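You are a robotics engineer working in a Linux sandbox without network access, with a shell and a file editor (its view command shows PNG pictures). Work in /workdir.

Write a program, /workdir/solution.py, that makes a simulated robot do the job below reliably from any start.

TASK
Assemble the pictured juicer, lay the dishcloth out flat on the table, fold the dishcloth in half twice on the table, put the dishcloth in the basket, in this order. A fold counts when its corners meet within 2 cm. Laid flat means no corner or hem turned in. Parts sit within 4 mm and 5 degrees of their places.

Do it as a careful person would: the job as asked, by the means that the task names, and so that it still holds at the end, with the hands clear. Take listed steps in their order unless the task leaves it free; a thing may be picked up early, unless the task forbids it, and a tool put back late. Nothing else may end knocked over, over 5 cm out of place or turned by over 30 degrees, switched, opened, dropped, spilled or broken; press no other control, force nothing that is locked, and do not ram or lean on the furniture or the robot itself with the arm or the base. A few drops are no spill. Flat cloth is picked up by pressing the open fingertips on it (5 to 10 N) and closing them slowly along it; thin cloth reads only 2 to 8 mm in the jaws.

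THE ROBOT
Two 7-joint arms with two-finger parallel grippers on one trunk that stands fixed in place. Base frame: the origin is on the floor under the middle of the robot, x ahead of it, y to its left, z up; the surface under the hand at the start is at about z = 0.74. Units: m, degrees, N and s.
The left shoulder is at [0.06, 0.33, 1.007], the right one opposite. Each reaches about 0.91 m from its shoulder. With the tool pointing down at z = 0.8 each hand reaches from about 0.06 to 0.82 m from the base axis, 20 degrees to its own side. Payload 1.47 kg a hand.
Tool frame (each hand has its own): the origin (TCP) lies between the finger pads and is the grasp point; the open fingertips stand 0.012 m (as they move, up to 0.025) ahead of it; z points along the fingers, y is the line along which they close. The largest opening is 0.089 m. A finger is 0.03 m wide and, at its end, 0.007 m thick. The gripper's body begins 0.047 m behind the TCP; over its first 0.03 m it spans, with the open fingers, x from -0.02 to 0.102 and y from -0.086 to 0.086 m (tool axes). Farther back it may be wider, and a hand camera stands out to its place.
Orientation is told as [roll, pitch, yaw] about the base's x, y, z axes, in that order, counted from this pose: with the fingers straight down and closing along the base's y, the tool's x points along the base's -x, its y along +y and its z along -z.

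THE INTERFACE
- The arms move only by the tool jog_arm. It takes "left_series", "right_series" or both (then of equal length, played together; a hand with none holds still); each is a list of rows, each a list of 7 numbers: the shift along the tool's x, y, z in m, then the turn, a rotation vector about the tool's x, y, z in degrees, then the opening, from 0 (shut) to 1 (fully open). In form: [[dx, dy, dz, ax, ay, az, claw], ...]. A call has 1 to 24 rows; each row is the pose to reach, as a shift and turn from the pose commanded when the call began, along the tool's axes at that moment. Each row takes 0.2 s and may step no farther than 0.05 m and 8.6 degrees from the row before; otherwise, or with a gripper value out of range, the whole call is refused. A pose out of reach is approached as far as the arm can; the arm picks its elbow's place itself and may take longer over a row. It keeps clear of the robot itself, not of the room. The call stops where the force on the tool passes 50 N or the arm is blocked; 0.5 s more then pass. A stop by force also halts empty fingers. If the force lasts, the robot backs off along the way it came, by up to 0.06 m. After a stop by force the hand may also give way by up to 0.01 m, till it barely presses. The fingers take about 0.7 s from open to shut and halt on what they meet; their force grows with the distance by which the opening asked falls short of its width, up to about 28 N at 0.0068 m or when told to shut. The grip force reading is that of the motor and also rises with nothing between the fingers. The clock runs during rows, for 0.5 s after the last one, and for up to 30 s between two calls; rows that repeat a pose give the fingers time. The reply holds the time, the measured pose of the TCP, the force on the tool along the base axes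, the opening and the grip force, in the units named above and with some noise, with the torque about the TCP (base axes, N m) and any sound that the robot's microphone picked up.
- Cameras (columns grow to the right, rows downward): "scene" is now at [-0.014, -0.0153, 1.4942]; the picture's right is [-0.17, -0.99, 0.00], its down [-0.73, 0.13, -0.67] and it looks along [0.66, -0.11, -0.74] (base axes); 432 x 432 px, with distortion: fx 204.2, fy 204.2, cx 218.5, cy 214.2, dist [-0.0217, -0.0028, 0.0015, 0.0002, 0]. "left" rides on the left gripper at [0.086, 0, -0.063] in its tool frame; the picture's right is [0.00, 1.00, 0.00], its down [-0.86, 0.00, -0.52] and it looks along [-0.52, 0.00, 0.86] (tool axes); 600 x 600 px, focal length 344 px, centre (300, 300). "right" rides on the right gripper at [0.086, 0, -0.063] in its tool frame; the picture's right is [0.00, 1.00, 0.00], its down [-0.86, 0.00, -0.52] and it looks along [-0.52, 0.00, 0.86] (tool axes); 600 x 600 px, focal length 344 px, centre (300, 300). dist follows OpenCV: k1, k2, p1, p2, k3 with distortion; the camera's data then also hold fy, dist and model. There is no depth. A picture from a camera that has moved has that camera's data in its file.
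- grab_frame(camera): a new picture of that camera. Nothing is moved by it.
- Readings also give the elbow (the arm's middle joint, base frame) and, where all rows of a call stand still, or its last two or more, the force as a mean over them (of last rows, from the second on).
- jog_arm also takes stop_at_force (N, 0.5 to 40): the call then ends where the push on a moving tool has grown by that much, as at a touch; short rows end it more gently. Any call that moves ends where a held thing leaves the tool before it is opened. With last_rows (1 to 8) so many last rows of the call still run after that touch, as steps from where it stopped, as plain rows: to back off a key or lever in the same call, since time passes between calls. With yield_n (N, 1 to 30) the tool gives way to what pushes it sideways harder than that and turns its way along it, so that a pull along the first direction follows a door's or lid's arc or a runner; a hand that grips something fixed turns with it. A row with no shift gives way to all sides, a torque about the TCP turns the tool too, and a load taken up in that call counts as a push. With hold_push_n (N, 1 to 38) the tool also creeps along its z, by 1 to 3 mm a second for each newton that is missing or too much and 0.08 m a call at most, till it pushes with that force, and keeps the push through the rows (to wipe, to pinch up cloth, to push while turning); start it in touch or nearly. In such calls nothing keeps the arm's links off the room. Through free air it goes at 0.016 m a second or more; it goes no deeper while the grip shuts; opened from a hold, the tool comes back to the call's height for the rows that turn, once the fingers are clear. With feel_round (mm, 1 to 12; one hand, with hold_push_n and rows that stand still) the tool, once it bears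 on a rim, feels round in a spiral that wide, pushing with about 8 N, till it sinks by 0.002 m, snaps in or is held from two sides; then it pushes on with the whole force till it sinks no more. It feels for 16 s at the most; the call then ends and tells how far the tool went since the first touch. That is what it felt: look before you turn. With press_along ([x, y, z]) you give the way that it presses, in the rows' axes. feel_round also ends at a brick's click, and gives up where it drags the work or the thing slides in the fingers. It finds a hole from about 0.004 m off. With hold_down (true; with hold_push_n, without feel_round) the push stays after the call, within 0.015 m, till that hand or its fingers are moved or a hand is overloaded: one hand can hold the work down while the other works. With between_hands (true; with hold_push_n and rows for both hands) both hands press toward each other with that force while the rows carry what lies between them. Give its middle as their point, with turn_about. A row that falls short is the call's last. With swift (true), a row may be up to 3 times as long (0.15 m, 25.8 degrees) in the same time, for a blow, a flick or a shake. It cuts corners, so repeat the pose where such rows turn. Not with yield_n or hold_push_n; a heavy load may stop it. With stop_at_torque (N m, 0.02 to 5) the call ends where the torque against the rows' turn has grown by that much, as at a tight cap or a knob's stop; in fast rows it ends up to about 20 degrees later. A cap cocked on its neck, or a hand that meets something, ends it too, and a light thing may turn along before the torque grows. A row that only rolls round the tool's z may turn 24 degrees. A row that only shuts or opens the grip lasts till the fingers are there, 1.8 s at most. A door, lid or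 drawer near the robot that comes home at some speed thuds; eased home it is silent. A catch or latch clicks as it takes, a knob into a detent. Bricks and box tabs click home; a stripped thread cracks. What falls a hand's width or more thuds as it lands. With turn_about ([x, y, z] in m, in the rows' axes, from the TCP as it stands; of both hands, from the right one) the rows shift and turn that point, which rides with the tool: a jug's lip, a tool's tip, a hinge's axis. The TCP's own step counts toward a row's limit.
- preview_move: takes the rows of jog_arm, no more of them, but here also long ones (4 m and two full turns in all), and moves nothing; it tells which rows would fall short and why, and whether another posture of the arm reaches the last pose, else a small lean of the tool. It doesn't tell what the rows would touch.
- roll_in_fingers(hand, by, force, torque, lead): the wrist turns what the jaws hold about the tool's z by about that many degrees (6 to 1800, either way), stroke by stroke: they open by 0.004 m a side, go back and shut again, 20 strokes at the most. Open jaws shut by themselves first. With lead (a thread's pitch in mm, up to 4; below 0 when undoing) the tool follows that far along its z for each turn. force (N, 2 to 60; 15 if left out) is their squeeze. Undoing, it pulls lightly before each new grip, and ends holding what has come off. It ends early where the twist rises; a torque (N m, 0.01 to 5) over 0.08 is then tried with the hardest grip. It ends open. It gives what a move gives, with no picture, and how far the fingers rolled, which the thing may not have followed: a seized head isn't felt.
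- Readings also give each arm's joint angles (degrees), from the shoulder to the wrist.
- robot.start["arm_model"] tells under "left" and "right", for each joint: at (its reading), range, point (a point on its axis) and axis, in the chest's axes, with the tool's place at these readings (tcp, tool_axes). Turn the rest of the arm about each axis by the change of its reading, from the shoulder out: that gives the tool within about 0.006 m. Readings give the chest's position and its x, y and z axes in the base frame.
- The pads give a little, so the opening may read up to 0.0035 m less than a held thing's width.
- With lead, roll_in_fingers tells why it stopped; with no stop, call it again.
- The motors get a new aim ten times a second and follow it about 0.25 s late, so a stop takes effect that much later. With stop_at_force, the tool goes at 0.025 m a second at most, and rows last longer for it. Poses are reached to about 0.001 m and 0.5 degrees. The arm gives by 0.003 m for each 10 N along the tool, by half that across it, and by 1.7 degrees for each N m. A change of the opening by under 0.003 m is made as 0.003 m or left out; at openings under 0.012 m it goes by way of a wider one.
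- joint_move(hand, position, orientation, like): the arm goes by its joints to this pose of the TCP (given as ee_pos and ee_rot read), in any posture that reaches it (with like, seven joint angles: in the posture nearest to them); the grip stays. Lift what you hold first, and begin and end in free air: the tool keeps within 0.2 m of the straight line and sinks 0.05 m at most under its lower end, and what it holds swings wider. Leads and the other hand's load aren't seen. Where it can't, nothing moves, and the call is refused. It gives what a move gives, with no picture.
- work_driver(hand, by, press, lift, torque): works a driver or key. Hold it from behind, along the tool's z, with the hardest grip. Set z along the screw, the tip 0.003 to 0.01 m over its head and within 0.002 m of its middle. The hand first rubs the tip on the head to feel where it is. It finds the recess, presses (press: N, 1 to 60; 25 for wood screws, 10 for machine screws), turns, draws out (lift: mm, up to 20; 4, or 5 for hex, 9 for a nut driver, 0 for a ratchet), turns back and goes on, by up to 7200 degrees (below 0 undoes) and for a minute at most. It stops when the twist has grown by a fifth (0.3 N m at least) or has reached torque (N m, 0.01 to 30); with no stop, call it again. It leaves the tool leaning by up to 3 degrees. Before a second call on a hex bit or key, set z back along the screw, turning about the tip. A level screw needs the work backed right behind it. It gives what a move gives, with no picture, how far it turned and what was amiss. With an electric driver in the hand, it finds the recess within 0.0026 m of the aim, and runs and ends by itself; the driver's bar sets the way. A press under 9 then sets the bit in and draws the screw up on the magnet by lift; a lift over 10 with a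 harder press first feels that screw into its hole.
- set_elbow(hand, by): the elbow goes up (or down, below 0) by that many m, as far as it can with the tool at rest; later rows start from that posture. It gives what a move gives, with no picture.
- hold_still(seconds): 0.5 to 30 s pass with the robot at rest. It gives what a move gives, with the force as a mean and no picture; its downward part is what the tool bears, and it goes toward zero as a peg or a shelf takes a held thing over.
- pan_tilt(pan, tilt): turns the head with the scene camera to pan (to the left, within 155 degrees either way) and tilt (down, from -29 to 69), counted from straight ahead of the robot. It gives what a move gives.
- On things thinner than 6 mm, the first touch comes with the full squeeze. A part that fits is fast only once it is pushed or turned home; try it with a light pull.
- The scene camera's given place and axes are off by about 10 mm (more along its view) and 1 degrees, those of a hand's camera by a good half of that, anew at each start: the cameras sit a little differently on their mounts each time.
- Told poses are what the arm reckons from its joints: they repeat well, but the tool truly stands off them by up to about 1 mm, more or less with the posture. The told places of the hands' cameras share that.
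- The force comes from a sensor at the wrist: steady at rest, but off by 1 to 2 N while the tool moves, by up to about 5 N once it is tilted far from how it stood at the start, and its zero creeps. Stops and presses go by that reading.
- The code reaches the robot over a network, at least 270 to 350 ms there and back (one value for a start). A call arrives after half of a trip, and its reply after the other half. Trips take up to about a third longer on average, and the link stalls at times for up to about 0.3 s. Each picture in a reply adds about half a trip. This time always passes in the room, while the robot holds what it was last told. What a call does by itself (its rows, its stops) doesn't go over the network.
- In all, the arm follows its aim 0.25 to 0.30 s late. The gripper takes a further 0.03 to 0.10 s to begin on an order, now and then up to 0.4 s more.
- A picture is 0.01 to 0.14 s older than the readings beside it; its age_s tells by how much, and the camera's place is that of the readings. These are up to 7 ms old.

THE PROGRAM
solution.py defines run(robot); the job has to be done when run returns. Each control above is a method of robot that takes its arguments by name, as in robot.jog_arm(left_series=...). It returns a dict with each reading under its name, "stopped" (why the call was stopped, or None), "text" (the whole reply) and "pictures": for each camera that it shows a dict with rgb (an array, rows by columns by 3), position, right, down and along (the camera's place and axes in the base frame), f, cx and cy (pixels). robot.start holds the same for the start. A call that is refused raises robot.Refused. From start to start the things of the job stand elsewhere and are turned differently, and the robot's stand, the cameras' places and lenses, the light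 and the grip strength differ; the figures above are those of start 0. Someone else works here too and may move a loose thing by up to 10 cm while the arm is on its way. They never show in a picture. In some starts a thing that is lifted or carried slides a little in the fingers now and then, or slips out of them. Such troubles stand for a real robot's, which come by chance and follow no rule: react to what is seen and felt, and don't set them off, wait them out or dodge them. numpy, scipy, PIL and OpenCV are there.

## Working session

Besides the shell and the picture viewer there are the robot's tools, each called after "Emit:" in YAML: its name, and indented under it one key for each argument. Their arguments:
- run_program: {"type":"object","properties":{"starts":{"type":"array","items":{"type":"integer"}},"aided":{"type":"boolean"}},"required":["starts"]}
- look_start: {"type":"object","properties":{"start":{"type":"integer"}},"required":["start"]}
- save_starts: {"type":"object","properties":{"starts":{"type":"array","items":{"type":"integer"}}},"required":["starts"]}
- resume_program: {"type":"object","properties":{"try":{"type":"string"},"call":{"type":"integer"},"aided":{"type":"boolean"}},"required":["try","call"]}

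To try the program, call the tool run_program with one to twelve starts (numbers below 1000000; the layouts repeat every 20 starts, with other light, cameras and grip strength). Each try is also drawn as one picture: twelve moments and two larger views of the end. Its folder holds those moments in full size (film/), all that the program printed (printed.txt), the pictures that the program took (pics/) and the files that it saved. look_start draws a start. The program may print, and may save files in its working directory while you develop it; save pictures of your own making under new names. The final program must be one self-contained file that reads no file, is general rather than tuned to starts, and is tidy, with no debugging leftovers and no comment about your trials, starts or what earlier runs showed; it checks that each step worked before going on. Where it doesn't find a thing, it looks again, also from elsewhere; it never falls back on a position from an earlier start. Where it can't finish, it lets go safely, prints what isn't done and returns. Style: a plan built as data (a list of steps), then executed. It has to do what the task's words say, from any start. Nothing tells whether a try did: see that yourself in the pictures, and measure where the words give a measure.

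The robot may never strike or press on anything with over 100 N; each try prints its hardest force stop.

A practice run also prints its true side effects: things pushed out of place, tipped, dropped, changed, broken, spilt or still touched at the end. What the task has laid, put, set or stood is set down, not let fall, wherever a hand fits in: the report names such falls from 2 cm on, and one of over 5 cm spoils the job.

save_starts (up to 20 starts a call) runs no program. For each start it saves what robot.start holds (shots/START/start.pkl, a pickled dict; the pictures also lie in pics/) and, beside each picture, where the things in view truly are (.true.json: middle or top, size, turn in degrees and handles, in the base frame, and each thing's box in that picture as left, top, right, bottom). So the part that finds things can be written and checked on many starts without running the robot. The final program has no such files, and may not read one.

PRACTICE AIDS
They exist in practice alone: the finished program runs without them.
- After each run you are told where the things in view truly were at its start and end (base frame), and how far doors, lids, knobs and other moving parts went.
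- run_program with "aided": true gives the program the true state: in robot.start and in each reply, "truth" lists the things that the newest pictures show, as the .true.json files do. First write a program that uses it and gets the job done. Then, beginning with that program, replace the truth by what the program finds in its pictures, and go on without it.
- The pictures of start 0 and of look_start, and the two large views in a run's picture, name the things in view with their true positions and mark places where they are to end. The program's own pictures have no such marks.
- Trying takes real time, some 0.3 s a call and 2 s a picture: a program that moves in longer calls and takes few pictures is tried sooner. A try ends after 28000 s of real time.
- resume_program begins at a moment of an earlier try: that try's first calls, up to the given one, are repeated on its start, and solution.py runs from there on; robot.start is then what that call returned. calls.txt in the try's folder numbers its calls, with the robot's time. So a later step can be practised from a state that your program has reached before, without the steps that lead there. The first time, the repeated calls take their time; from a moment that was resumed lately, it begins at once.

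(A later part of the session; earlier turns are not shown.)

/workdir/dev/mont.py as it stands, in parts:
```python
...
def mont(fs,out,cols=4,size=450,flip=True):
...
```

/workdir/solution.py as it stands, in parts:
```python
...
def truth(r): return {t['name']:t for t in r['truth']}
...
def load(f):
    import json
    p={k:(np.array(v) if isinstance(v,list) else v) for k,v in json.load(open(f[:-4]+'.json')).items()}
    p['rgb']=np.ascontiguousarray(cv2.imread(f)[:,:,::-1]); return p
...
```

View /workdir/v/a.png

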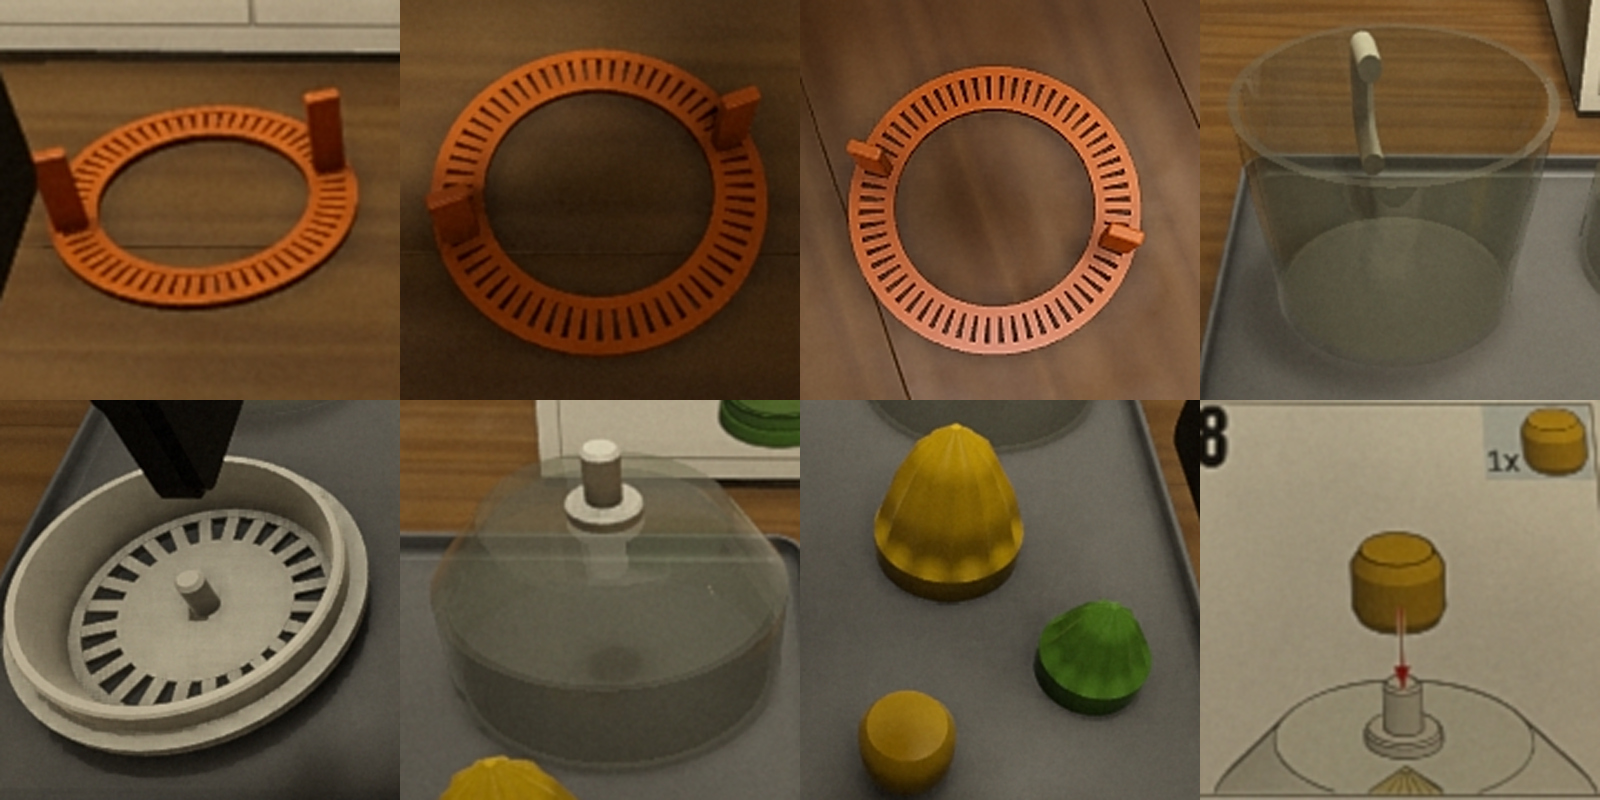

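```bash
cd /workdir && ls -la . dev runs && cat dev/lib0.py
```

```text
.:
total 48
drwxr-xr-x  8 agent agent 4096 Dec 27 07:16 .
drwxr-xr-x 22 root  root  4096 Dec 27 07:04 ..
drwxr-xr-x  2 agent agent 4096 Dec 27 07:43 dev
drwxr-xr-x  2 agent agent 4096 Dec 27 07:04 pics
drwxr-xr-x 13 agent agent 4096 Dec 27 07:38 runs
drwxr-xr-x 22 agent agent 4096 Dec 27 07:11 shots
-rw-r--r--  1 agent agent 8630 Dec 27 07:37 solution.py
drwxr-xr-x  3 agent agent 4096 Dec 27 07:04 start0
drwxr-xr-x  2 agent agent 4096 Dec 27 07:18 v

dev:
total 96
drwxr-xr-x 2 agent agent 4096 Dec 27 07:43 .
drwxr-xr-x 8 agent agent 4096 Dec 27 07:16 ..
-rw-r--r-- 1 agent agent  176 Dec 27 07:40 cache_007_start0_left.npy
-rw-r--r-- 1 agent agent  176 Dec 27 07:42 cache_007_start0_right.npy
-rw-r--r-- 1 agent agent  176 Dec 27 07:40 cache_007_start14_left.npy
-rw-r--r-- 1 agent agent  176 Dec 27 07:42 cache_007_start14_right.npy
-rw-r--r-- 1 agent agent  176 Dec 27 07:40 cache_007_start16_left.npy
-rw-r--r-- 1 agent agent  176 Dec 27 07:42 cache_007_start16_right.npy
-rw-r--r-- 1 agent agent  176 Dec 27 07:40 cache_007_start3_left.npy
-rw-r--r-- 1 agent agent  176 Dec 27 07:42 cache_007_start3_right.npy
-rw-r--r-- 1 agent agent  176 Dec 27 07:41 cache_007_start5_left.npy
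-rw-r--r-- 1 agent agent  176 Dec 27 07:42 cache_007_start5_right.npy
-rw-r--r-- 1 agent agent  176 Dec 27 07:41 cache_007_start7_left.npy
-rw-r--r-- 1 agent agent  176 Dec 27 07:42 cache_007_start7_right.npy
-rw-r--r-- 1 agent agent 2870 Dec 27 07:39 cal.py
-rw-r--r-- 1 agent agent 2035 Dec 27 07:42 col.py
-rw-r--r-- 1 agent agent  552 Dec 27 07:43 crop.py
-rw-r--r-- 1 agent agent  362 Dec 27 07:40 data.py
-rw-r--r-- 1 agent agent  824 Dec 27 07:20 k1.py
-rw-r--r-- 1 agent agent 7352 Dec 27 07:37 lib0.py
-rw-r--r-- 1 agent agent 1187 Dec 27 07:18 mont.py
-rw-r--r-- 1 agent agent   61 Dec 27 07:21 pr.sh
-rw-r--r-- 1 agent agent 2149 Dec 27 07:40 prof.py

runs:
total 52
drwxr-xr-x 13 agent agent 4096 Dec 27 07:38 .
drwxr-xr-x  8 agent agent 4096 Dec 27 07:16 ..
drwxr-xr-x  3 agent agent 4096 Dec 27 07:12 002_start2
drwxr-xr-x  4 agent agent 4096 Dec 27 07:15 003_start0
drwxr-xr-x  4 agent agent 4096 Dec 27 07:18 004_start9
drwxr-xr-x  4 agent agent 4096 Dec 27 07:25 005_start9
drwxr-xr-x  4 agent agent 4096 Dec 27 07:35 006_start9
drwxr-xr-x  4 agent agent 4096 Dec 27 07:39 007_start0
drwxr-xr-x  4 agent agent 4096 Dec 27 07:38 007_start14
drwxr-xr-x  4 agent agent 4096 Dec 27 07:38 007_start16
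drwxr-xr-x  4 agent agent 4096 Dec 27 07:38 007_start3
drwxr-xr-x  4 agent agent 4096 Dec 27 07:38 007_start5
drwxr-xr-x  4 agent agent 4096 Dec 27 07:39 007_start7
import math, time, pickle
import numpy as np, cv2
from scipy.spatial.transform import Rotation as Rot
R0 = np.diag([-1., 1., -1.])
def rpy(r=0,p=0,y=0): return Rot.from_euler('xyz',[r,p,y],degrees=True).as_matrix()@R0
def to_rpy(R): return Rot.from_matrix(R@R0).as_euler('xyz',degrees=True)
class Bot:
    def __init__(s, robot):
        s.r=robot; s.last=robot.start; s.cmd={}; s.claw={}
        for h in ('left','right'):
            s.sync(h); s.claw[h]=min(1,s.last[h+'_grip_width']/0.0888)
    def pose(s,h): return np.array(s.last[h+'_ee_pos']), rpy(*s.last[h+'_ee_rot'])
    def sync(s,h): s.cmd[h]=s.pose(h)
    def move(s,h,p=None,R=None,claw=None,step=0.04,astep=8,hold=0,**kw):
        p0,Ra=s.cmd[h]
        p=p0 if p is None else np.array(p,float); R=Ra if R is None else R
        c0=s.claw[h]; c=c0 if claw is None else claw
        rv=Rot.from_matrix(Ra.T@R).as_rotvec()
        n=max(1,math.ceil(np.linalg.norm(p-p0)/step),math.ceil(np.degrees(np.linalg.norm(rv))/astep))
        way=[(p0+(p-p0)*k/n,Ra@Rot.from_rotvec(rv*k/n).as_matrix(),c) for k in range(1,n+1)]
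        way+=[way[-1]]*hold
        return s.play({h:way},**kw)
    def play(s,ways,**kw):
        n=max(len(w) for w in ways.values())
        for i in range(0,n,24):
            args={}
            for h,w in ways.items():
                p0,Ra=s.cmd[h]
                args[h+'_series']=[[*map(float,Ra.T@(p-p0)),*map(float,Rot.from_matrix(Ra.T@R).as_rotvec(degrees=True)),float(c)] for p,R,c in w[i:i+24]]
            s.last=s.r.jog_arm(**args,**kw)
            for h,w in ways.items():
                p,R,c=w[i:i+24][-1]; s.cmd[h]=(p,R); s.claw[h]=c
                if s.last['stopped'] or kw.get('hold_push_n'): s.sync(h)
            if s.last['stopped']: print('STOP',s.last['stopped']); break
        return s.last
    def pic(s,c): 
        r=s.r.grab_frame(camera=c); return r['pictures'][c]
def truth(r): return {t['name']:t for t in r['truth']}
def save(name,pic): cv2.imwrite(name+'.png',pic['rgb'][:,:,::-1])
def show(b,h,tag=''):
    r=b.last; print(tag,h,'t',r['time_s'],r[h+'_ee_pos'],r[h+'_ee_rot'],'F',r[h+'_wrist_force'],'w',r[h+'_grip_width'],r[h+'_finger_force'],r['stopped'],[l for l in r['text'].split('\n') if 'sound' in l or 'heard' in l])
def cloth(r,tag=''):
    t=truth(r).get('dishcloth')
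    if t: print(tag,'cloth',t['own_corners'],t['lies_open'],t['top_z'])
def look_R(cam_dir, up=(0,0,1)):
    a=np.array(cam_dir,float); a/=np.linalg.norm(a)
    d=np.array(up,float); d=d-a*(d@a); d/=np.linalg.norm(d)
    r=np.cross(d,a)
    C=np.array([[0,1,0],[-0.856,0,-0.517],[-0.517,0,0.856]]).T
    return np.column_stack([r,d,a])@np.linalg.inv(C)
class Kin:
    def __init__(s,start,h):
        m=start['arm_model'][h]; C=np.array(start['chest axes']).T; o=np.array(start['chest position'])
        s.q0=np.radians(m['at']); s.lo,s.hi=np.radians(m['range']).T
        s.pt=np.array(m['point'])@C.T+o; s.ax=np.array(m['axis'])@C.T; s.ax/=np.linalg.norm(s.ax,axis=1)[:,None]
        s.tcp=C@np.array(m['tcp'])+o; s.R=Rot.from_matrix(C@np.array(m['tool_axes']).T).as_matrix()
    def fk(s,q):
        Rs=Rot.from_rotvec(s.ax*(q-s.q0)[:,None]).as_matrix()
        R=np.eye(3); t=np.zeros(3); P=np.empty((7,3)); A=np.empty((7,3))
        for i in range(7):
            P[i]=R@s.pt[i]+t; A[i]=R@s.ax[i]
            R=R@Rs[i]; t=P[i]-R@s.pt[i]
        return R@s.tcp+t,R@s.R,P,A
    def ik(s,p,R,q,pref=None,it=80):
        q=np.array(q,float)
        for k in range(it):
            t,Rt,P,A=s.fk(q)
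            e=np.r_[p-t,0.3*Rot.from_matrix(R@Rt.T).as_rotvec()]
            J=np.vstack([np.cross(A,t-P).T,0.3*A.T])
            Ji=J.T@np.linalg.inv(J@J.T+4e-4*np.eye(6))
            d=Ji@e
            if pref is not None and k<it-15: d+=(np.eye(7)-Ji@J)@(0.3*np.array([0,0,1,0,.3,0,0])*(pref-q))
            elif np.linalg.norm(e)<1e-4: break
            d*=min(1,0.3/(np.abs(d).max()+1e-9))
            q=np.clip(q+d,s.lo+0.03,s.hi-0.03)
        t,Rt,P,A=s.fk(q)
        return q,np.linalg.norm(np.r_[p-t,0.3*Rot.from_matrix(R@Rt.T).as_rotvec()])
def interp(poses,n):
    pass
def multi(b,keys,step=0.03,astep=8,hold=0,**kw):
    """keys: list of dict hand->(p,R[,claw])"""
    hands=sorted({h for k in keys for h in k})
    cur={h:(*b.cmd[h],b.claw[h]) for h in hands}; ways={h:[] for h in hands}
    for k in keys:
        tgt={h:(tuple(k[h])+(cur[h][2],))[:3] if h in k else cur[h] for h in hands}
        rv={h:Rot.from_matrix(cur[h][1].T@tgt[h][1]).as_rotvec() for h in hands}
        n=max(max(1,math.ceil(np.linalg.norm(np.array(tgt[h][0])-cur[h][0])/step),math.ceil(np.degrees(np.linalg.norm(rv[h]))/astep)) for h in hands)
        for h in hands:
            p0,Ra,c0=cur[h]; p=np.array(tgt[h][0],float)
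            ways[h]+=[(p0+(p-p0)*i/n,Ra@Rot.from_rotvec(rv[h]*i/n).as_matrix(),tgt[h][2]) for i in range(1,n+1)]
            cur[h]=(p,tgt[h][1],tgt[h][2])
    for h in hands: ways[h]+=[ways[h][-1]]*hold
    return b.play(ways,**kw)
def jm(b,h,p,R,rel=None):
    k=Kin(b.r.start,h); sh=k.pt[0]; hd=math.degrees(math.atan2(p[1]-sh[1],p[0]-sh[0]))
    s=-1 if h=='left' else 1
    yaw=math.degrees(math.atan2(R[1,1],R[0,1]))-90
    j7=(-s*(yaw-hd))%360-180
    q,e=k.ik(np.array(p,float),R,np.radians([s*hd,10,0,110,0,60,np.clip(j7,-165,165)]),pref=np.zeros(7))
    b.last=b.r.joint_move(hand=h,position=[float(v) for v in p],orientation=[float(v) for v in to_rpy(R)],like=[float(v) for v in np.degrees(q)])
    b.cmd[h]=(np.array(p,float),R)
    print('jm',h,np.round(np.degrees(q)),round(e,4),b.last[h+'_joint angles'],b.last[h+'_ee_pos'],b.last['time_s'],b.last['stopped'])
def pinch(b,h,xy,R,w=0.4,F=7,n=10):
    b.move(h,[xy[0],xy[1],0.775],R,claw=w,hold=1)
    p,R=b.cmd[h]
    b.play({h:[(p,R,w)]*6+[(p,R,c) for c in np.linspace(w,0,n)]+[(p,R,0)]*2},hold_push_n=F); show(b,h,'pinched')
def tilt(R,d,deg):
    """lean the tool so that the fingers point toward horizontal direction d"""
    d=np.array([d[0],d[1],0.]); d/=np.linalg.norm(d)
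    return Rot.from_rotvec(np.cross([0,0,-1],d)*math.radians(deg)).as_matrix()@R
def project(pic,P):
    d=np.asarray(P,float)-pic['position']
    z=d@np.array(pic['along']); x=d@np.array(pic['right'])/z; y=d@np.array(pic['down'])/z
    if 'dist' in pic:
        k1,k2,p1,p2,k3=pic['dist']; r=x*x+y*y; g=1+r*(k1+r*(k2+r*k3))
        x,y=x*g+2*p1*x*y+p2*(r+2*x*x),y*g+p1*(r+2*y*y)+2*p2*x*y
    return np.stack([pic['f']*x+pic['cx'],pic.get('fy',pic['f'])*y+pic['cy']],-1)
def ortho(pic,x0,x1,y0,y1,z=0.741,res=0.001):
    X,Y=np.meshgrid(np.arange(x1,x0,-res),np.arange(y1,y0,-res),indexing='ij')
    uv=project(pic,np.stack([X,Y,np.full_like(X,z)],-1)).astype(np.float32)
    return cv2.remap(pic['rgb'],uv[...,0],uv[...,1],cv2.INTER_LINEAR)
def load(f):
    import json
    p={k:(np.array(v) if isinstance(v,list) else v) for k,v in json.load(open(f[:-4]+'.json')).items()}
    p['rgb']=np.ascontiguousarray(cv2.imread(f)[:,:,::-1]); return p
def corners(b): return np.array(truth(b.last)['dishcloth']['own_corners'])
def yaw_of(v): return math.degrees(math.atan2(v[1],v[0]))
CAM=np.array([0.086,0,-0.063]); ALONG=np.array([-0.517,0,0.856])
def view(target,dist,yaw,off=0,side=0):
    """camera looks at target; off=0 straight down, off=31 tool upright"""
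    R=Rot.from_euler('z',yaw,degrees=True).as_matrix()@rpy(side,31.1-off,0)
    return np.array(target,float)-dist*(R@ALONG)-R@CAM,R
```

```bash
cd /workdir && cat dev/cal.py dev/data.py dev/mont.py dev/pr.sh; cat solution.py | head -80
```

```text
exec(open('/workdir/dev/lib0.py').read())
import glob, itertools
from scipy.optimize import least_squares
def axes(p): return np.column_stack([p['right'],p['down'],p['along']])
def matches(pics):
    sift=cv2.SIFT_create(nfeatures=1500,contrastThreshold=0.02)
    F=[]
    for p in pics:
        g=cv2.cvtColor(p['rgb'],cv2.COLOR_RGB2GRAY)
        m=cv2.erode((cv2.blur(g,(5,5))>30).astype(np.uint8),np.ones((9,9),np.uint8))
        k,d=sift.detectAndCompute(g,m)
        uv=np.array([q.pt for q in k])
        F.append((np.column_stack([(uv-[p['cx'],p['cy']])/p['f'],np.ones(len(uv))]),np.sqrt(d/d.sum(1,keepdims=True))))
    out=[]
    for i,j in itertools.combinations(range(len(pics)),2):
        for a,b in cv2.BFMatcher().knnMatch(F[i][1],F[j][1],k=2):
            if a.distance<0.8*b.distance: out.append((i,j,*F[i][0][a.queryIdx],*F[j][0][a.trainIdx]))
    return np.array(out)
def calib(pics,M,extra=False):
    A=np.array([axes(p) for p in pics]); C=np.array([p['position'] for p in pics])
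    def geo(x,M):
        i,j=M[:,0].astype(int),M[:,1].astype(int)
        B=A@Rot.from_rotvec(x[3:6]).as_matrix(); P=C+A@x[:3]
        def ray(k,r):
            r=r.copy()
            if extra: r[:,:2]=(r[:,:2]-x[7:9]*0)*(1+x[6]+x[7]*(r[:,:2]**2).sum(1,keepdims=True))
            d=np.einsum('nab,nb->na',B[k],r); return d/np.linalg.norm(d,axis=1,keepdims=True)
        u,v=ray(i,M[:,2:5]),ray(j,M[:,5:8]); w=P[j]-P[i]; n=np.cross(u,v); nn=np.linalg.norm(n,axis=1)+1e-9
        s=np.einsum('na,na->n',np.cross(w,v),n)/nn**2
        return np.einsum('na,na->n',w,n)/nn, P[i]+u*s[:,None], nn
    x=np.zeros(9 if extra else 6)
    sig=np.array([.005]*3+[.01]*3+[.02]*3)[:len(x)]
    for gate in (0.025,0.008,0.003,0.0015):
        e,X,nn=geo(x,M); ok=(abs(e)<gate)&(X[:,2]>0.70)&(X[:,2]<1.03)&(nn>0.05)
        r=least_squares(lambda x:np.r_[geo(x,M[ok])[0],0.0005*x/sig],x,loss='soft_l1',f_scale=gate/4,x_scale=sig); x=r.x
    cov=np.linalg.inv(r.jac.T@r.jac)*np.std(r.fun)**2
    e,X,nn=geo(x,M[ok])
    return x,ok.sum(),np.std(e),np.sqrt(np.diag(cov)),X
def fixed(p,x):
    q=dict(p); A=axes(p); B=A@Rot.from_rotvec(x[3:6]).as_matrix()
    q['position']=p['position']+A@x[:3]; q['right'],q['down'],q['along']=B.T; return q
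if __name__=='__main__':
    np.set_printoptions(precision=2,suppress=True,linewidth=170)
    for d in sorted(glob.glob('/workdir/runs/007_*')):
        for h in ('left','right'):
            fs=sorted(glob.glob(d+f'/pics/*_{h}.png'))[1:]
            for sel in (fs[:5],fs):
                pics=[load(f) for f in sel]; t=time.time()
                M=matches(pics)
                for ex in (False,True)[:1+(sel is fs)]:
                    x,n,s,sd,X=calib(pics,M,ex)
                    print(d[-7:],h,len(sel),len(M),n,'res %.2f'%(s*1e3),x[:3]*1e3,np.degrees(x[3:6]),x[6:8]*100,'sd',sd[:3]*1e3,np.degrees(sd[3:6]),'%.1fs'%(time.time()-t))
__name__='x'
exec(open('/workdir/dev/cal.py').read())
import os
def dataset(d,h,n=None):
    fs=sorted(glob.glob(d+f'/pics/*_{h}.png'))[1:]
    pics=[load(f) for f in fs]
    c=f'/workdir/dev/cache_{os.path.basename(d)}_{h}.npy'
    if not os.path.exists(c): np.save(c,calib(pics[:n],matches(pics[:n]))[0])
    x=np.load(c)
    return [fixed(p,x) for p in pics]
import sys,glob,cv2,numpy as np,os,re
def mont(fs,out,cols=4,size=450,flip=True):
    ims=[]
    for f in fs:
        im=cv2.imread(f)
        if flip and re.search(r'\d+_(left|right)\.png',f): im=np.ascontiguousarray(im[::-1,::-1])
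        h,w=im.shape[:2]; k=size/max(h,w)
        im=cv2.resize(im,(int(w*k),int(h*k)),interpolation=cv2.INTER_AREA if k<1 else cv2.INTER_CUBIC)
        o=np.zeros((size,size,3),np.uint8); o[:im.shape[0],:im.shape[1]]=im
        cv2.putText(o,os.path.basename(f)[:-4],(4,16),0,0.5,(255,255,255),1,cv2.LINE_AA)
        ims.append(o)
    cols=min(cols,len(ims))
    while len(ims)%cols: ims.append(ims[0]*0)
    cv2.imwrite(out,np.vstack([np.hstack(ims[i:i+cols]) for i in range(0,len(ims),cols)]))
def last(k=1): return sorted(glob.glob('/workdir/runs/*'),key=lambda s:int(os.path.basename(s).split('_')[0]))[-k]
if __name__=='__main__':
    a=sys.argv[1:]
    d=last() if a[0]=='last' else glob.glob('/workdir/runs/%03d_*'%int(a[0]))[0]
    fs=sorted(glob.glob(d+'/'+a[1]))
    fs=[f for f in fs if not os.path.basename(f).startswith('000_')]
    if len(a)>4: fs=eval('fs['+a[4]+']')
    mont(fs,'/workdir/v/m.png',int(a[2]),int(a[3])); print(d,len(fs))
cat $(ls -d /workdir/runs/* | sort -V | tail -1)/printed.txt
import math, time, pickle
import numpy as np, cv2
from scipy.spatial.transform import Rotation as Rot
R0 = np.diag([-1., 1., -1.])
def rpy(r=0,p=0,y=0): return Rot.from_euler('xyz',[r,p,y],degrees=True).as_matrix()@R0
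def to_rpy(R): return Rot.from_matrix(R@R0).as_euler('xyz',degrees=True)
class Bot:
    def __init__(s, robot):
        s.r=robot; s.last=robot.start; s.cmd={}; s.claw={}
        for h in ('left','right'):
            s.sync(h); s.claw[h]=min(1,s.last[h+'_grip_width']/0.0888)
    def pose(s,h): return np.array(s.last[h+'_ee_pos']), rpy(*s.last[h+'_ee_rot'])
    def sync(s,h): s.cmd[h]=s.pose(h)
    def move(s,h,p=None,R=None,claw=None,step=0.04,astep=8,hold=0,**kw):
        p0,Ra=s.cmd[h]
        p=p0 if p is None else np.array(p,float); R=Ra if R is None else R
        c0=s.claw[h]; c=c0 if claw is None else claw
        rv=Rot.from_matrix(Ra.T@R).as_rotvec()
        n=max(1,math.ceil(np.linalg.norm(p-p0)/step),math.ceil(np.degrees(np.linalg.norm(rv))/astep))
        way=[(p0+(p-p0)*k/n,Ra@Rot.from_rotvec(rv*k/n).as_matrix(),c) for k in range(1,n+1)]
        way+=[way[-1]]*hold
        return s.play({h:way},**kw)
    def play(s,ways,**kw):
        n=max(len(w) for w in ways.values())
        for i in range(0,n,24):
            args={}
            for h,w in ways.items():
                p0,Ra=s.cmd[h]
                args[h+'_series']=[[*map(float,Ra.T@(p-p0)),*map(float,Rot.from_matrix(Ra.T@R).as_rotvec(degrees=True)),float(c)] for p,R,c in w[i:i+24]]
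            s.last=s.r.jog_arm(**args,**kw)
            for h,w in ways.items():
                p,R,c=w[i:i+24][-1]; s.cmd[h]=(p,R); s.claw[h]=c
                if s.last['stopped'] or kw.get('hold_push_n'): s.sync(h)
            if s.last['stopped']: print('STOP',s.last['stopped']); break
        return s.last
    def pic(s,c): 
        r=s.r.grab_frame(camera=c); return r['pictures'][c]
def truth(r): return {t['name']:t for t in r['truth']}
def save(name,pic): cv2.imwrite(name+'.png',pic['rgb'][:,:,::-1])
def show(b,h,tag=''):
    r=b.last; print(tag,h,'t',r['time_s'],r[h+'_ee_pos'],r[h+'_ee_rot'],'F',r[h+'_wrist_force'],'w',r[h+'_grip_width'],r[h+'_finger_force'],r['stopped'],[l for l in r['text'].split('\n') if 'sound' in l or 'heard' in l])
def cloth(r,tag=''):
    t=truth(r).get('dishcloth')
    if t: print(tag,'cloth',t['own_corners'],t['lies_open'],t['top_z'])
def look_R(cam_dir, up=(0,0,1)):
    a=np.array(cam_dir,float); a/=np.linalg.norm(a)
    d=np.array(up,float); d=d-a*(d@a); d/=np.linalg.norm(d)
    r=np.cross(d,a)
    C=np.array([[0,1,0],[-0.856,0,-0.517],[-0.517,0,0.856]]).T
    return np.column_stack([r,d,a])@np.linalg.inv(C)
class Kin:
    def __init__(s,start,h):
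        m=start['arm_model'][h]; C=np.array(start['chest axes']).T; o=np.array(start['chest position'])
        s.q0=np.radians(m['at']); s.lo,s.hi=np.radians(m['range']).T
        s.pt=np.array(m['point'])@C.T+o; s.ax=np.array(m['axis'])@C.T; s.ax/=np.linalg.norm(s.ax,axis=1)[:,None]
        s.tcp=C@np.array(m['tcp'])+o; s.R=Rot.from_matrix(C@np.array(m['tool_axes']).T).as_matrix()
    def fk(s,q):
        Rs=Rot.from_rotvec(s.ax*(q-s.q0)[:,None]).as_matrix()
        R=np.eye(3); t=np.zeros(3); P=np.empty((7,3)); A=np.empty((7,3))
        for i in range(7):
            P[i]=R@s.pt[i]+t; A[i]=R@s.ax[i]
            R=R@Rs[i]; t=P[i]-R@s.pt[i]
        return R@s.tcp+t,R@s.R,P,A
    def ik(s,p,R,q,pref=None,it=80):
        q=np.array(q,float)
        for k in range(it):
            t,Rt,P,A=s.fk(q)
            e=np.r_[p-t,0.3*Rot.from_matrix(R@Rt.T).as_rotvec()]
            J=np.vstack([np.cross(A,t-P).T,0.3*A.T])
            Ji=J.T@np.linalg.inv(J@J.T+4e-4*np.eye(6))
            d=Ji@e
            if pref is not None and k<it-15: d+=(np.eye(7)-Ji@J)@(0.3*np.array([0,0,1,0,.3,0,0])*(pref-q))
            elif np.linalg.norm(e)<1e-4: break
            d*=min(1,0.3/(np.abs(d).max()+1e-9))
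            q=np.clip(q+d,s.lo+0.03,s.hi-0.03)
        t,Rt,P,A=s.fk(q)
        return q,np.linalg.norm(np.r_[p-t,0.3*Rot.from_matrix(R@Rt.T).as_rotvec()])
def interp(poses,n):
    pass
def multi(b,keys,step=0.03,astep=8,hold=0,**kw):
```

View /workdir/start0/pics/000_scene.png

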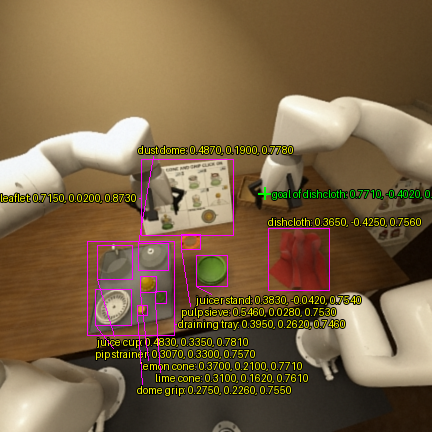

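```bash
cd /workdir && python3 - <<'E'
import sys; sys.path.insert(0,'dev')
from mont import mont
import glob
mont(sorted(glob.glob('runs/007_start3/pics/*_left.png'))[1:],'v/m.png',4,400)
import pickle
t=pickle.load(open('runs/007_start3/truth.pkl','rb'))
for k in (t.values() if isinstance(t,dict) else t): print(k)
E
sed -n '/^def run/,$p' solution.py; ls runs/003_start0/pics
```

```text
{'name': 'juicer stand', 'centre': [0.431, 0.0, 0.754], 'size': [0.132, 0.132, 0.028], 'yaw': -69.0, 'tilt': 0, 'foot_top_z': [0.74, 0.768]}
{'name': 'juice cup', 'centre': [0.583, 0.385, 0.781], 'size': [0.147, 0.111, 0.075], 'yaw': 10.0, 'tilt': 0, 'foot_top_z': [0.744, 0.819], 'handles': [[0.648, 0.397, 0.789]]}
{'name': 'pip strainer', 'centre': [0.388, 0.391, 0.757], 'size': [0.12, 0.12, 0.026], 'yaw': 116.0, 'tilt': 0, 'foot_top_z': [0.744, 0.77]}
{'name': 'pulp sieve', 'centre': [0.639, 0.078, 0.753], 'size': [0.09, 0.09, 0.026], 'yaw': -153.0, 'tilt': 0, 'foot_top_z': [0.74, 0.766]}
{'name': 'lemon cone', 'centre': [0.47, 0.26, 0.771], 'size': [0.058, 0.058, 0.054], 'yaw': -90.0, 'tilt': 0, 'foot_top_z': [0.744, 0.798]}
{'name': 'dust dome', 'centre': [0.587, 0.24, 0.778], 'size': [0.119, 0.119, 0.069], 'yaw': -90.0, 'tilt': 0, 'foot_top_z': [0.744, 0.813]}
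{'name': 'lime cone', 'centre': [0.41, 0.212, 0.761], 'size': [0.038, 0.038, 0.034], 'yaw': -90.0, 'tilt': 0, 'foot_top_z': [0.744, 0.778]}
{'name': 'dome grip', 'centre': [0.375, 0.276, 0.755], 'size': [0.029, 0.029, 0.023], 'yaw': -90.0, 'tilt': 0, 'foot_top_z': [0.744, 0.767]}
{'name': 'dishcloth', 'centre': [0.461, -0.316, 0.755], 'corners': [[0.319, -0.364, 0.757], [0.578, -0.408, 0.744], [0.603, -0.265, 0.741], [0.382, -0.164, 0.741]], 'top_z': 0.797, 'own_corners': [[0.603, -0.265, 0.741], [0.547, -0.415, 0.741], [0.363, -0.303, 0.744], [0.382, -0.164, 0.741]], 'lies_open': 0.42}
{'name': 'table', 'top': [0.685, 0.215, 0.74], 'size': [1.92, 0.78], 'yaw': 90.0}
{'name': 'linen tray', 'top': [0.8, -0.346, 0.745], 'size': [0.254, 0.204], 'yaw': -98.0}
{'name': 'draining tray', 'centre': [0.495, 0.312, 0.746], 'size': [0.29, 0.33, 0.012], 'yaw': -90.0, 'tilt': 0, 'foot_top_z': [0.74, 0.752]}
def run(robot):
    b=Bot(robot); t0=time.time()
    T=truth(robot.start)
    jm(b,'right',[0.3,-0.55,1.1],rpy(0,0,180))
    for tgt,d,yaw,off,side in [((0.45,0.3),0.44,40,31,0),((0.48,0.25),0.42,90,10,0),((0.45,0.35),0.42,180,0,0),((0.52,0.2),0.45,180,-25,0),((0.45,0.2),0.42,260,10,0)]:
        jm(b,'left',*view([*tgt,0.74],d,yaw,off,side)); b.pic('left')
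    T.update(truth(b.last))
    for n in ['juice cup','dust dome','pulp sieve','juicer stand','lemon cone','dome grip','pip strainer']:
        c=np.array(T[n]['centre'])
        p,R=view(c,0.22,200 if n!='pulp sieve' else 250,10)
        b.move('left',p,R,step=0.048,astep=8.5); b.pic('left')
    b.move('left',b.cmd['left'][0]+[0,0,0.15])
    jm(b,'left',[0.3,0.55,1.1],rpy(0,0,180))
    for tgt,d,yaw,off,side in [((0.45,-0.3),0.42,180,0,0),((0.6,-0.15),0.47,180,-25,0),((0.5,-0.1),0.42,100,10,0),((0.5,-0.15),0.42,260,10,0),((0.55,-0.1),0.46,320,31,0)]:
        jm(b,'right',*view([*tgt,0.74],d,yaw,off,side)); b.pic('right')
    c=np.array(T['dishcloth']['centre'])
    jm(b,'right',*view(c+[0.03,0.03,0],0.33,180,0)); b.pic('right')
    C=np.array(T['dishcloth']['own_corners'])
    b.move('right',*view(C[0],0.2,180,15)); b.pic('right')
    pickle.dump(T,open('truth.pkl','wb'))
    print('wall',time.time()-t0)
000_left.json
000_left.png
000_right.json
000_right.png
000_scene.json
000_scene.png
003_left.json
003_left.png
006_left.json
006_left.png
008_left.json
008_left.png
011_left.json
011_left.png
013_left.json
013_left.png
016_left.json
016_left.png
020_left.json
020_left.png
022_left.json
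022_left.png
025_left.json
025_left.png
027_left.json
027_left.png
030_left.json
030_left.png
032_left.json
032_left.png
034_left.json
034_left.png
037_left.json
037_left.png
```

View /workdir/v/m.png

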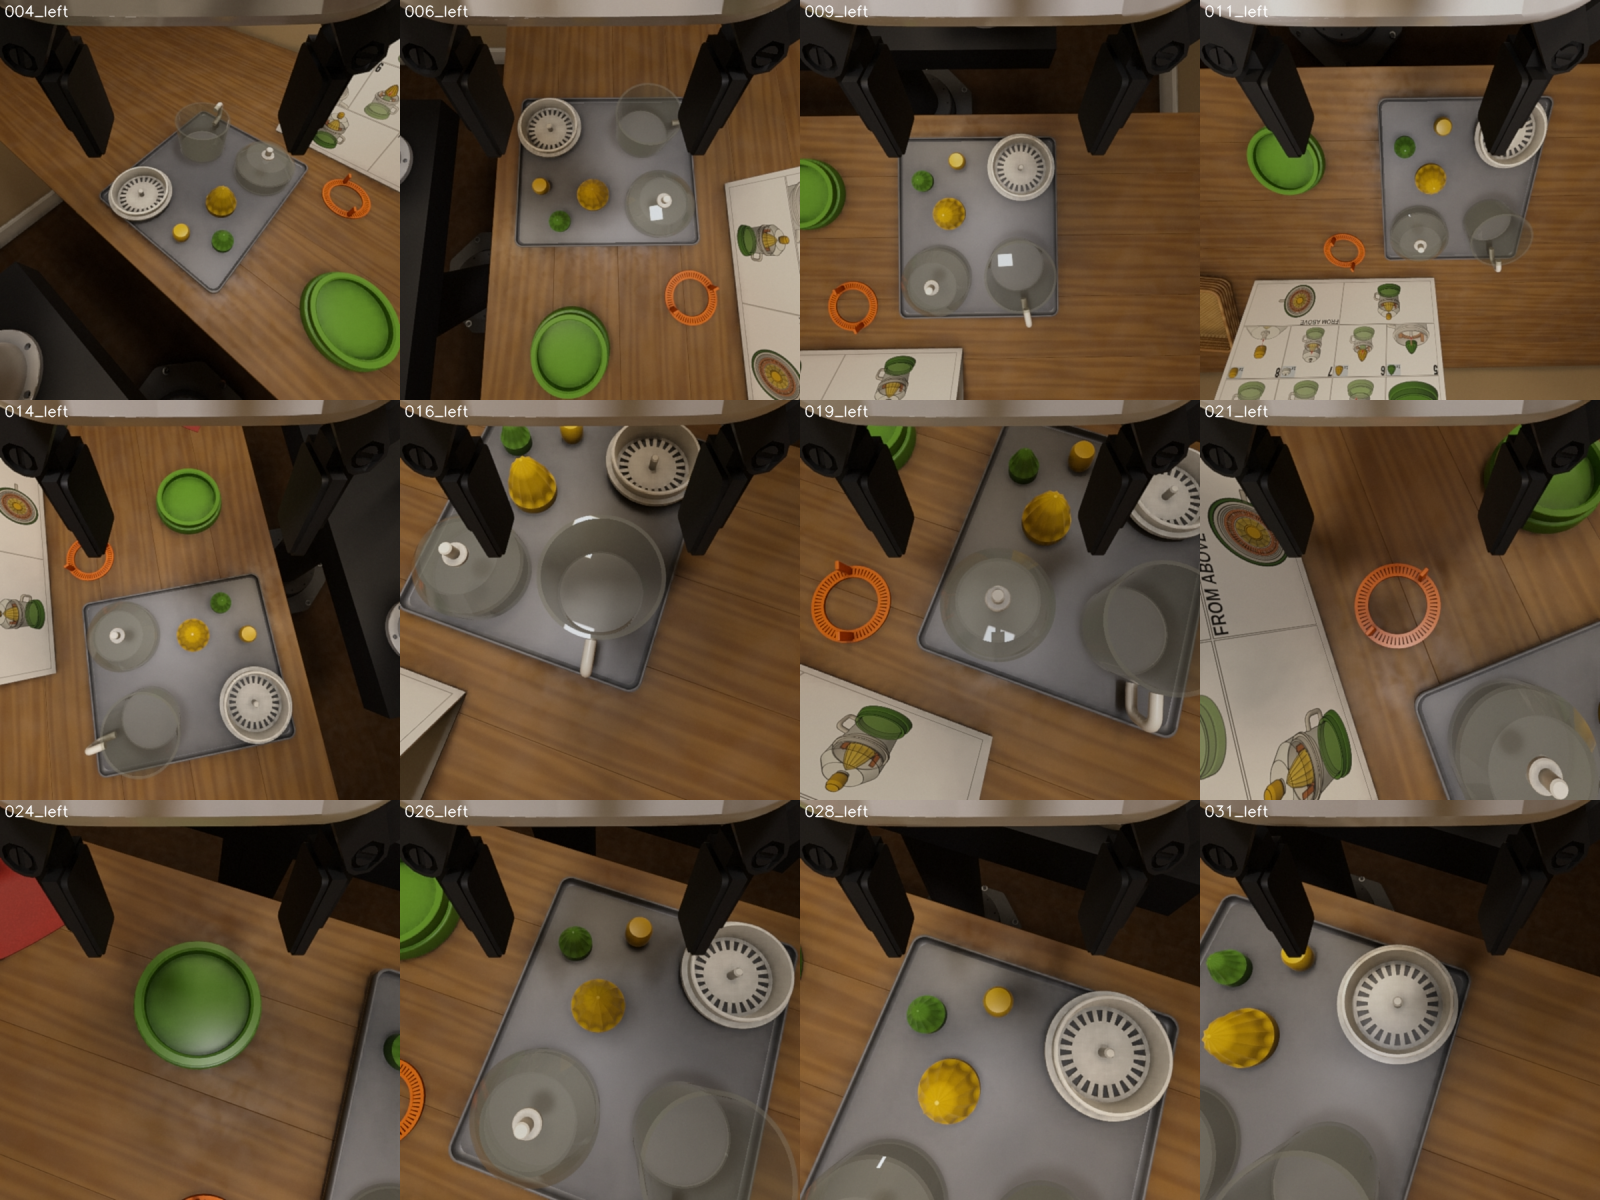

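```bash
cd /workdir && python3 - <<'E'
import sys; sys.path.insert(0,'dev')
from mont import mont
import glob
fs=sorted(glob.glob('runs/003_start0/pics/*_left.png'))[1:]
mont(fs[:3],'v/m.png',3,600,flip=False)
mont(fs[3:],'v/m2.png',4,400,flip=False)
E
```

```text
(no output)
```

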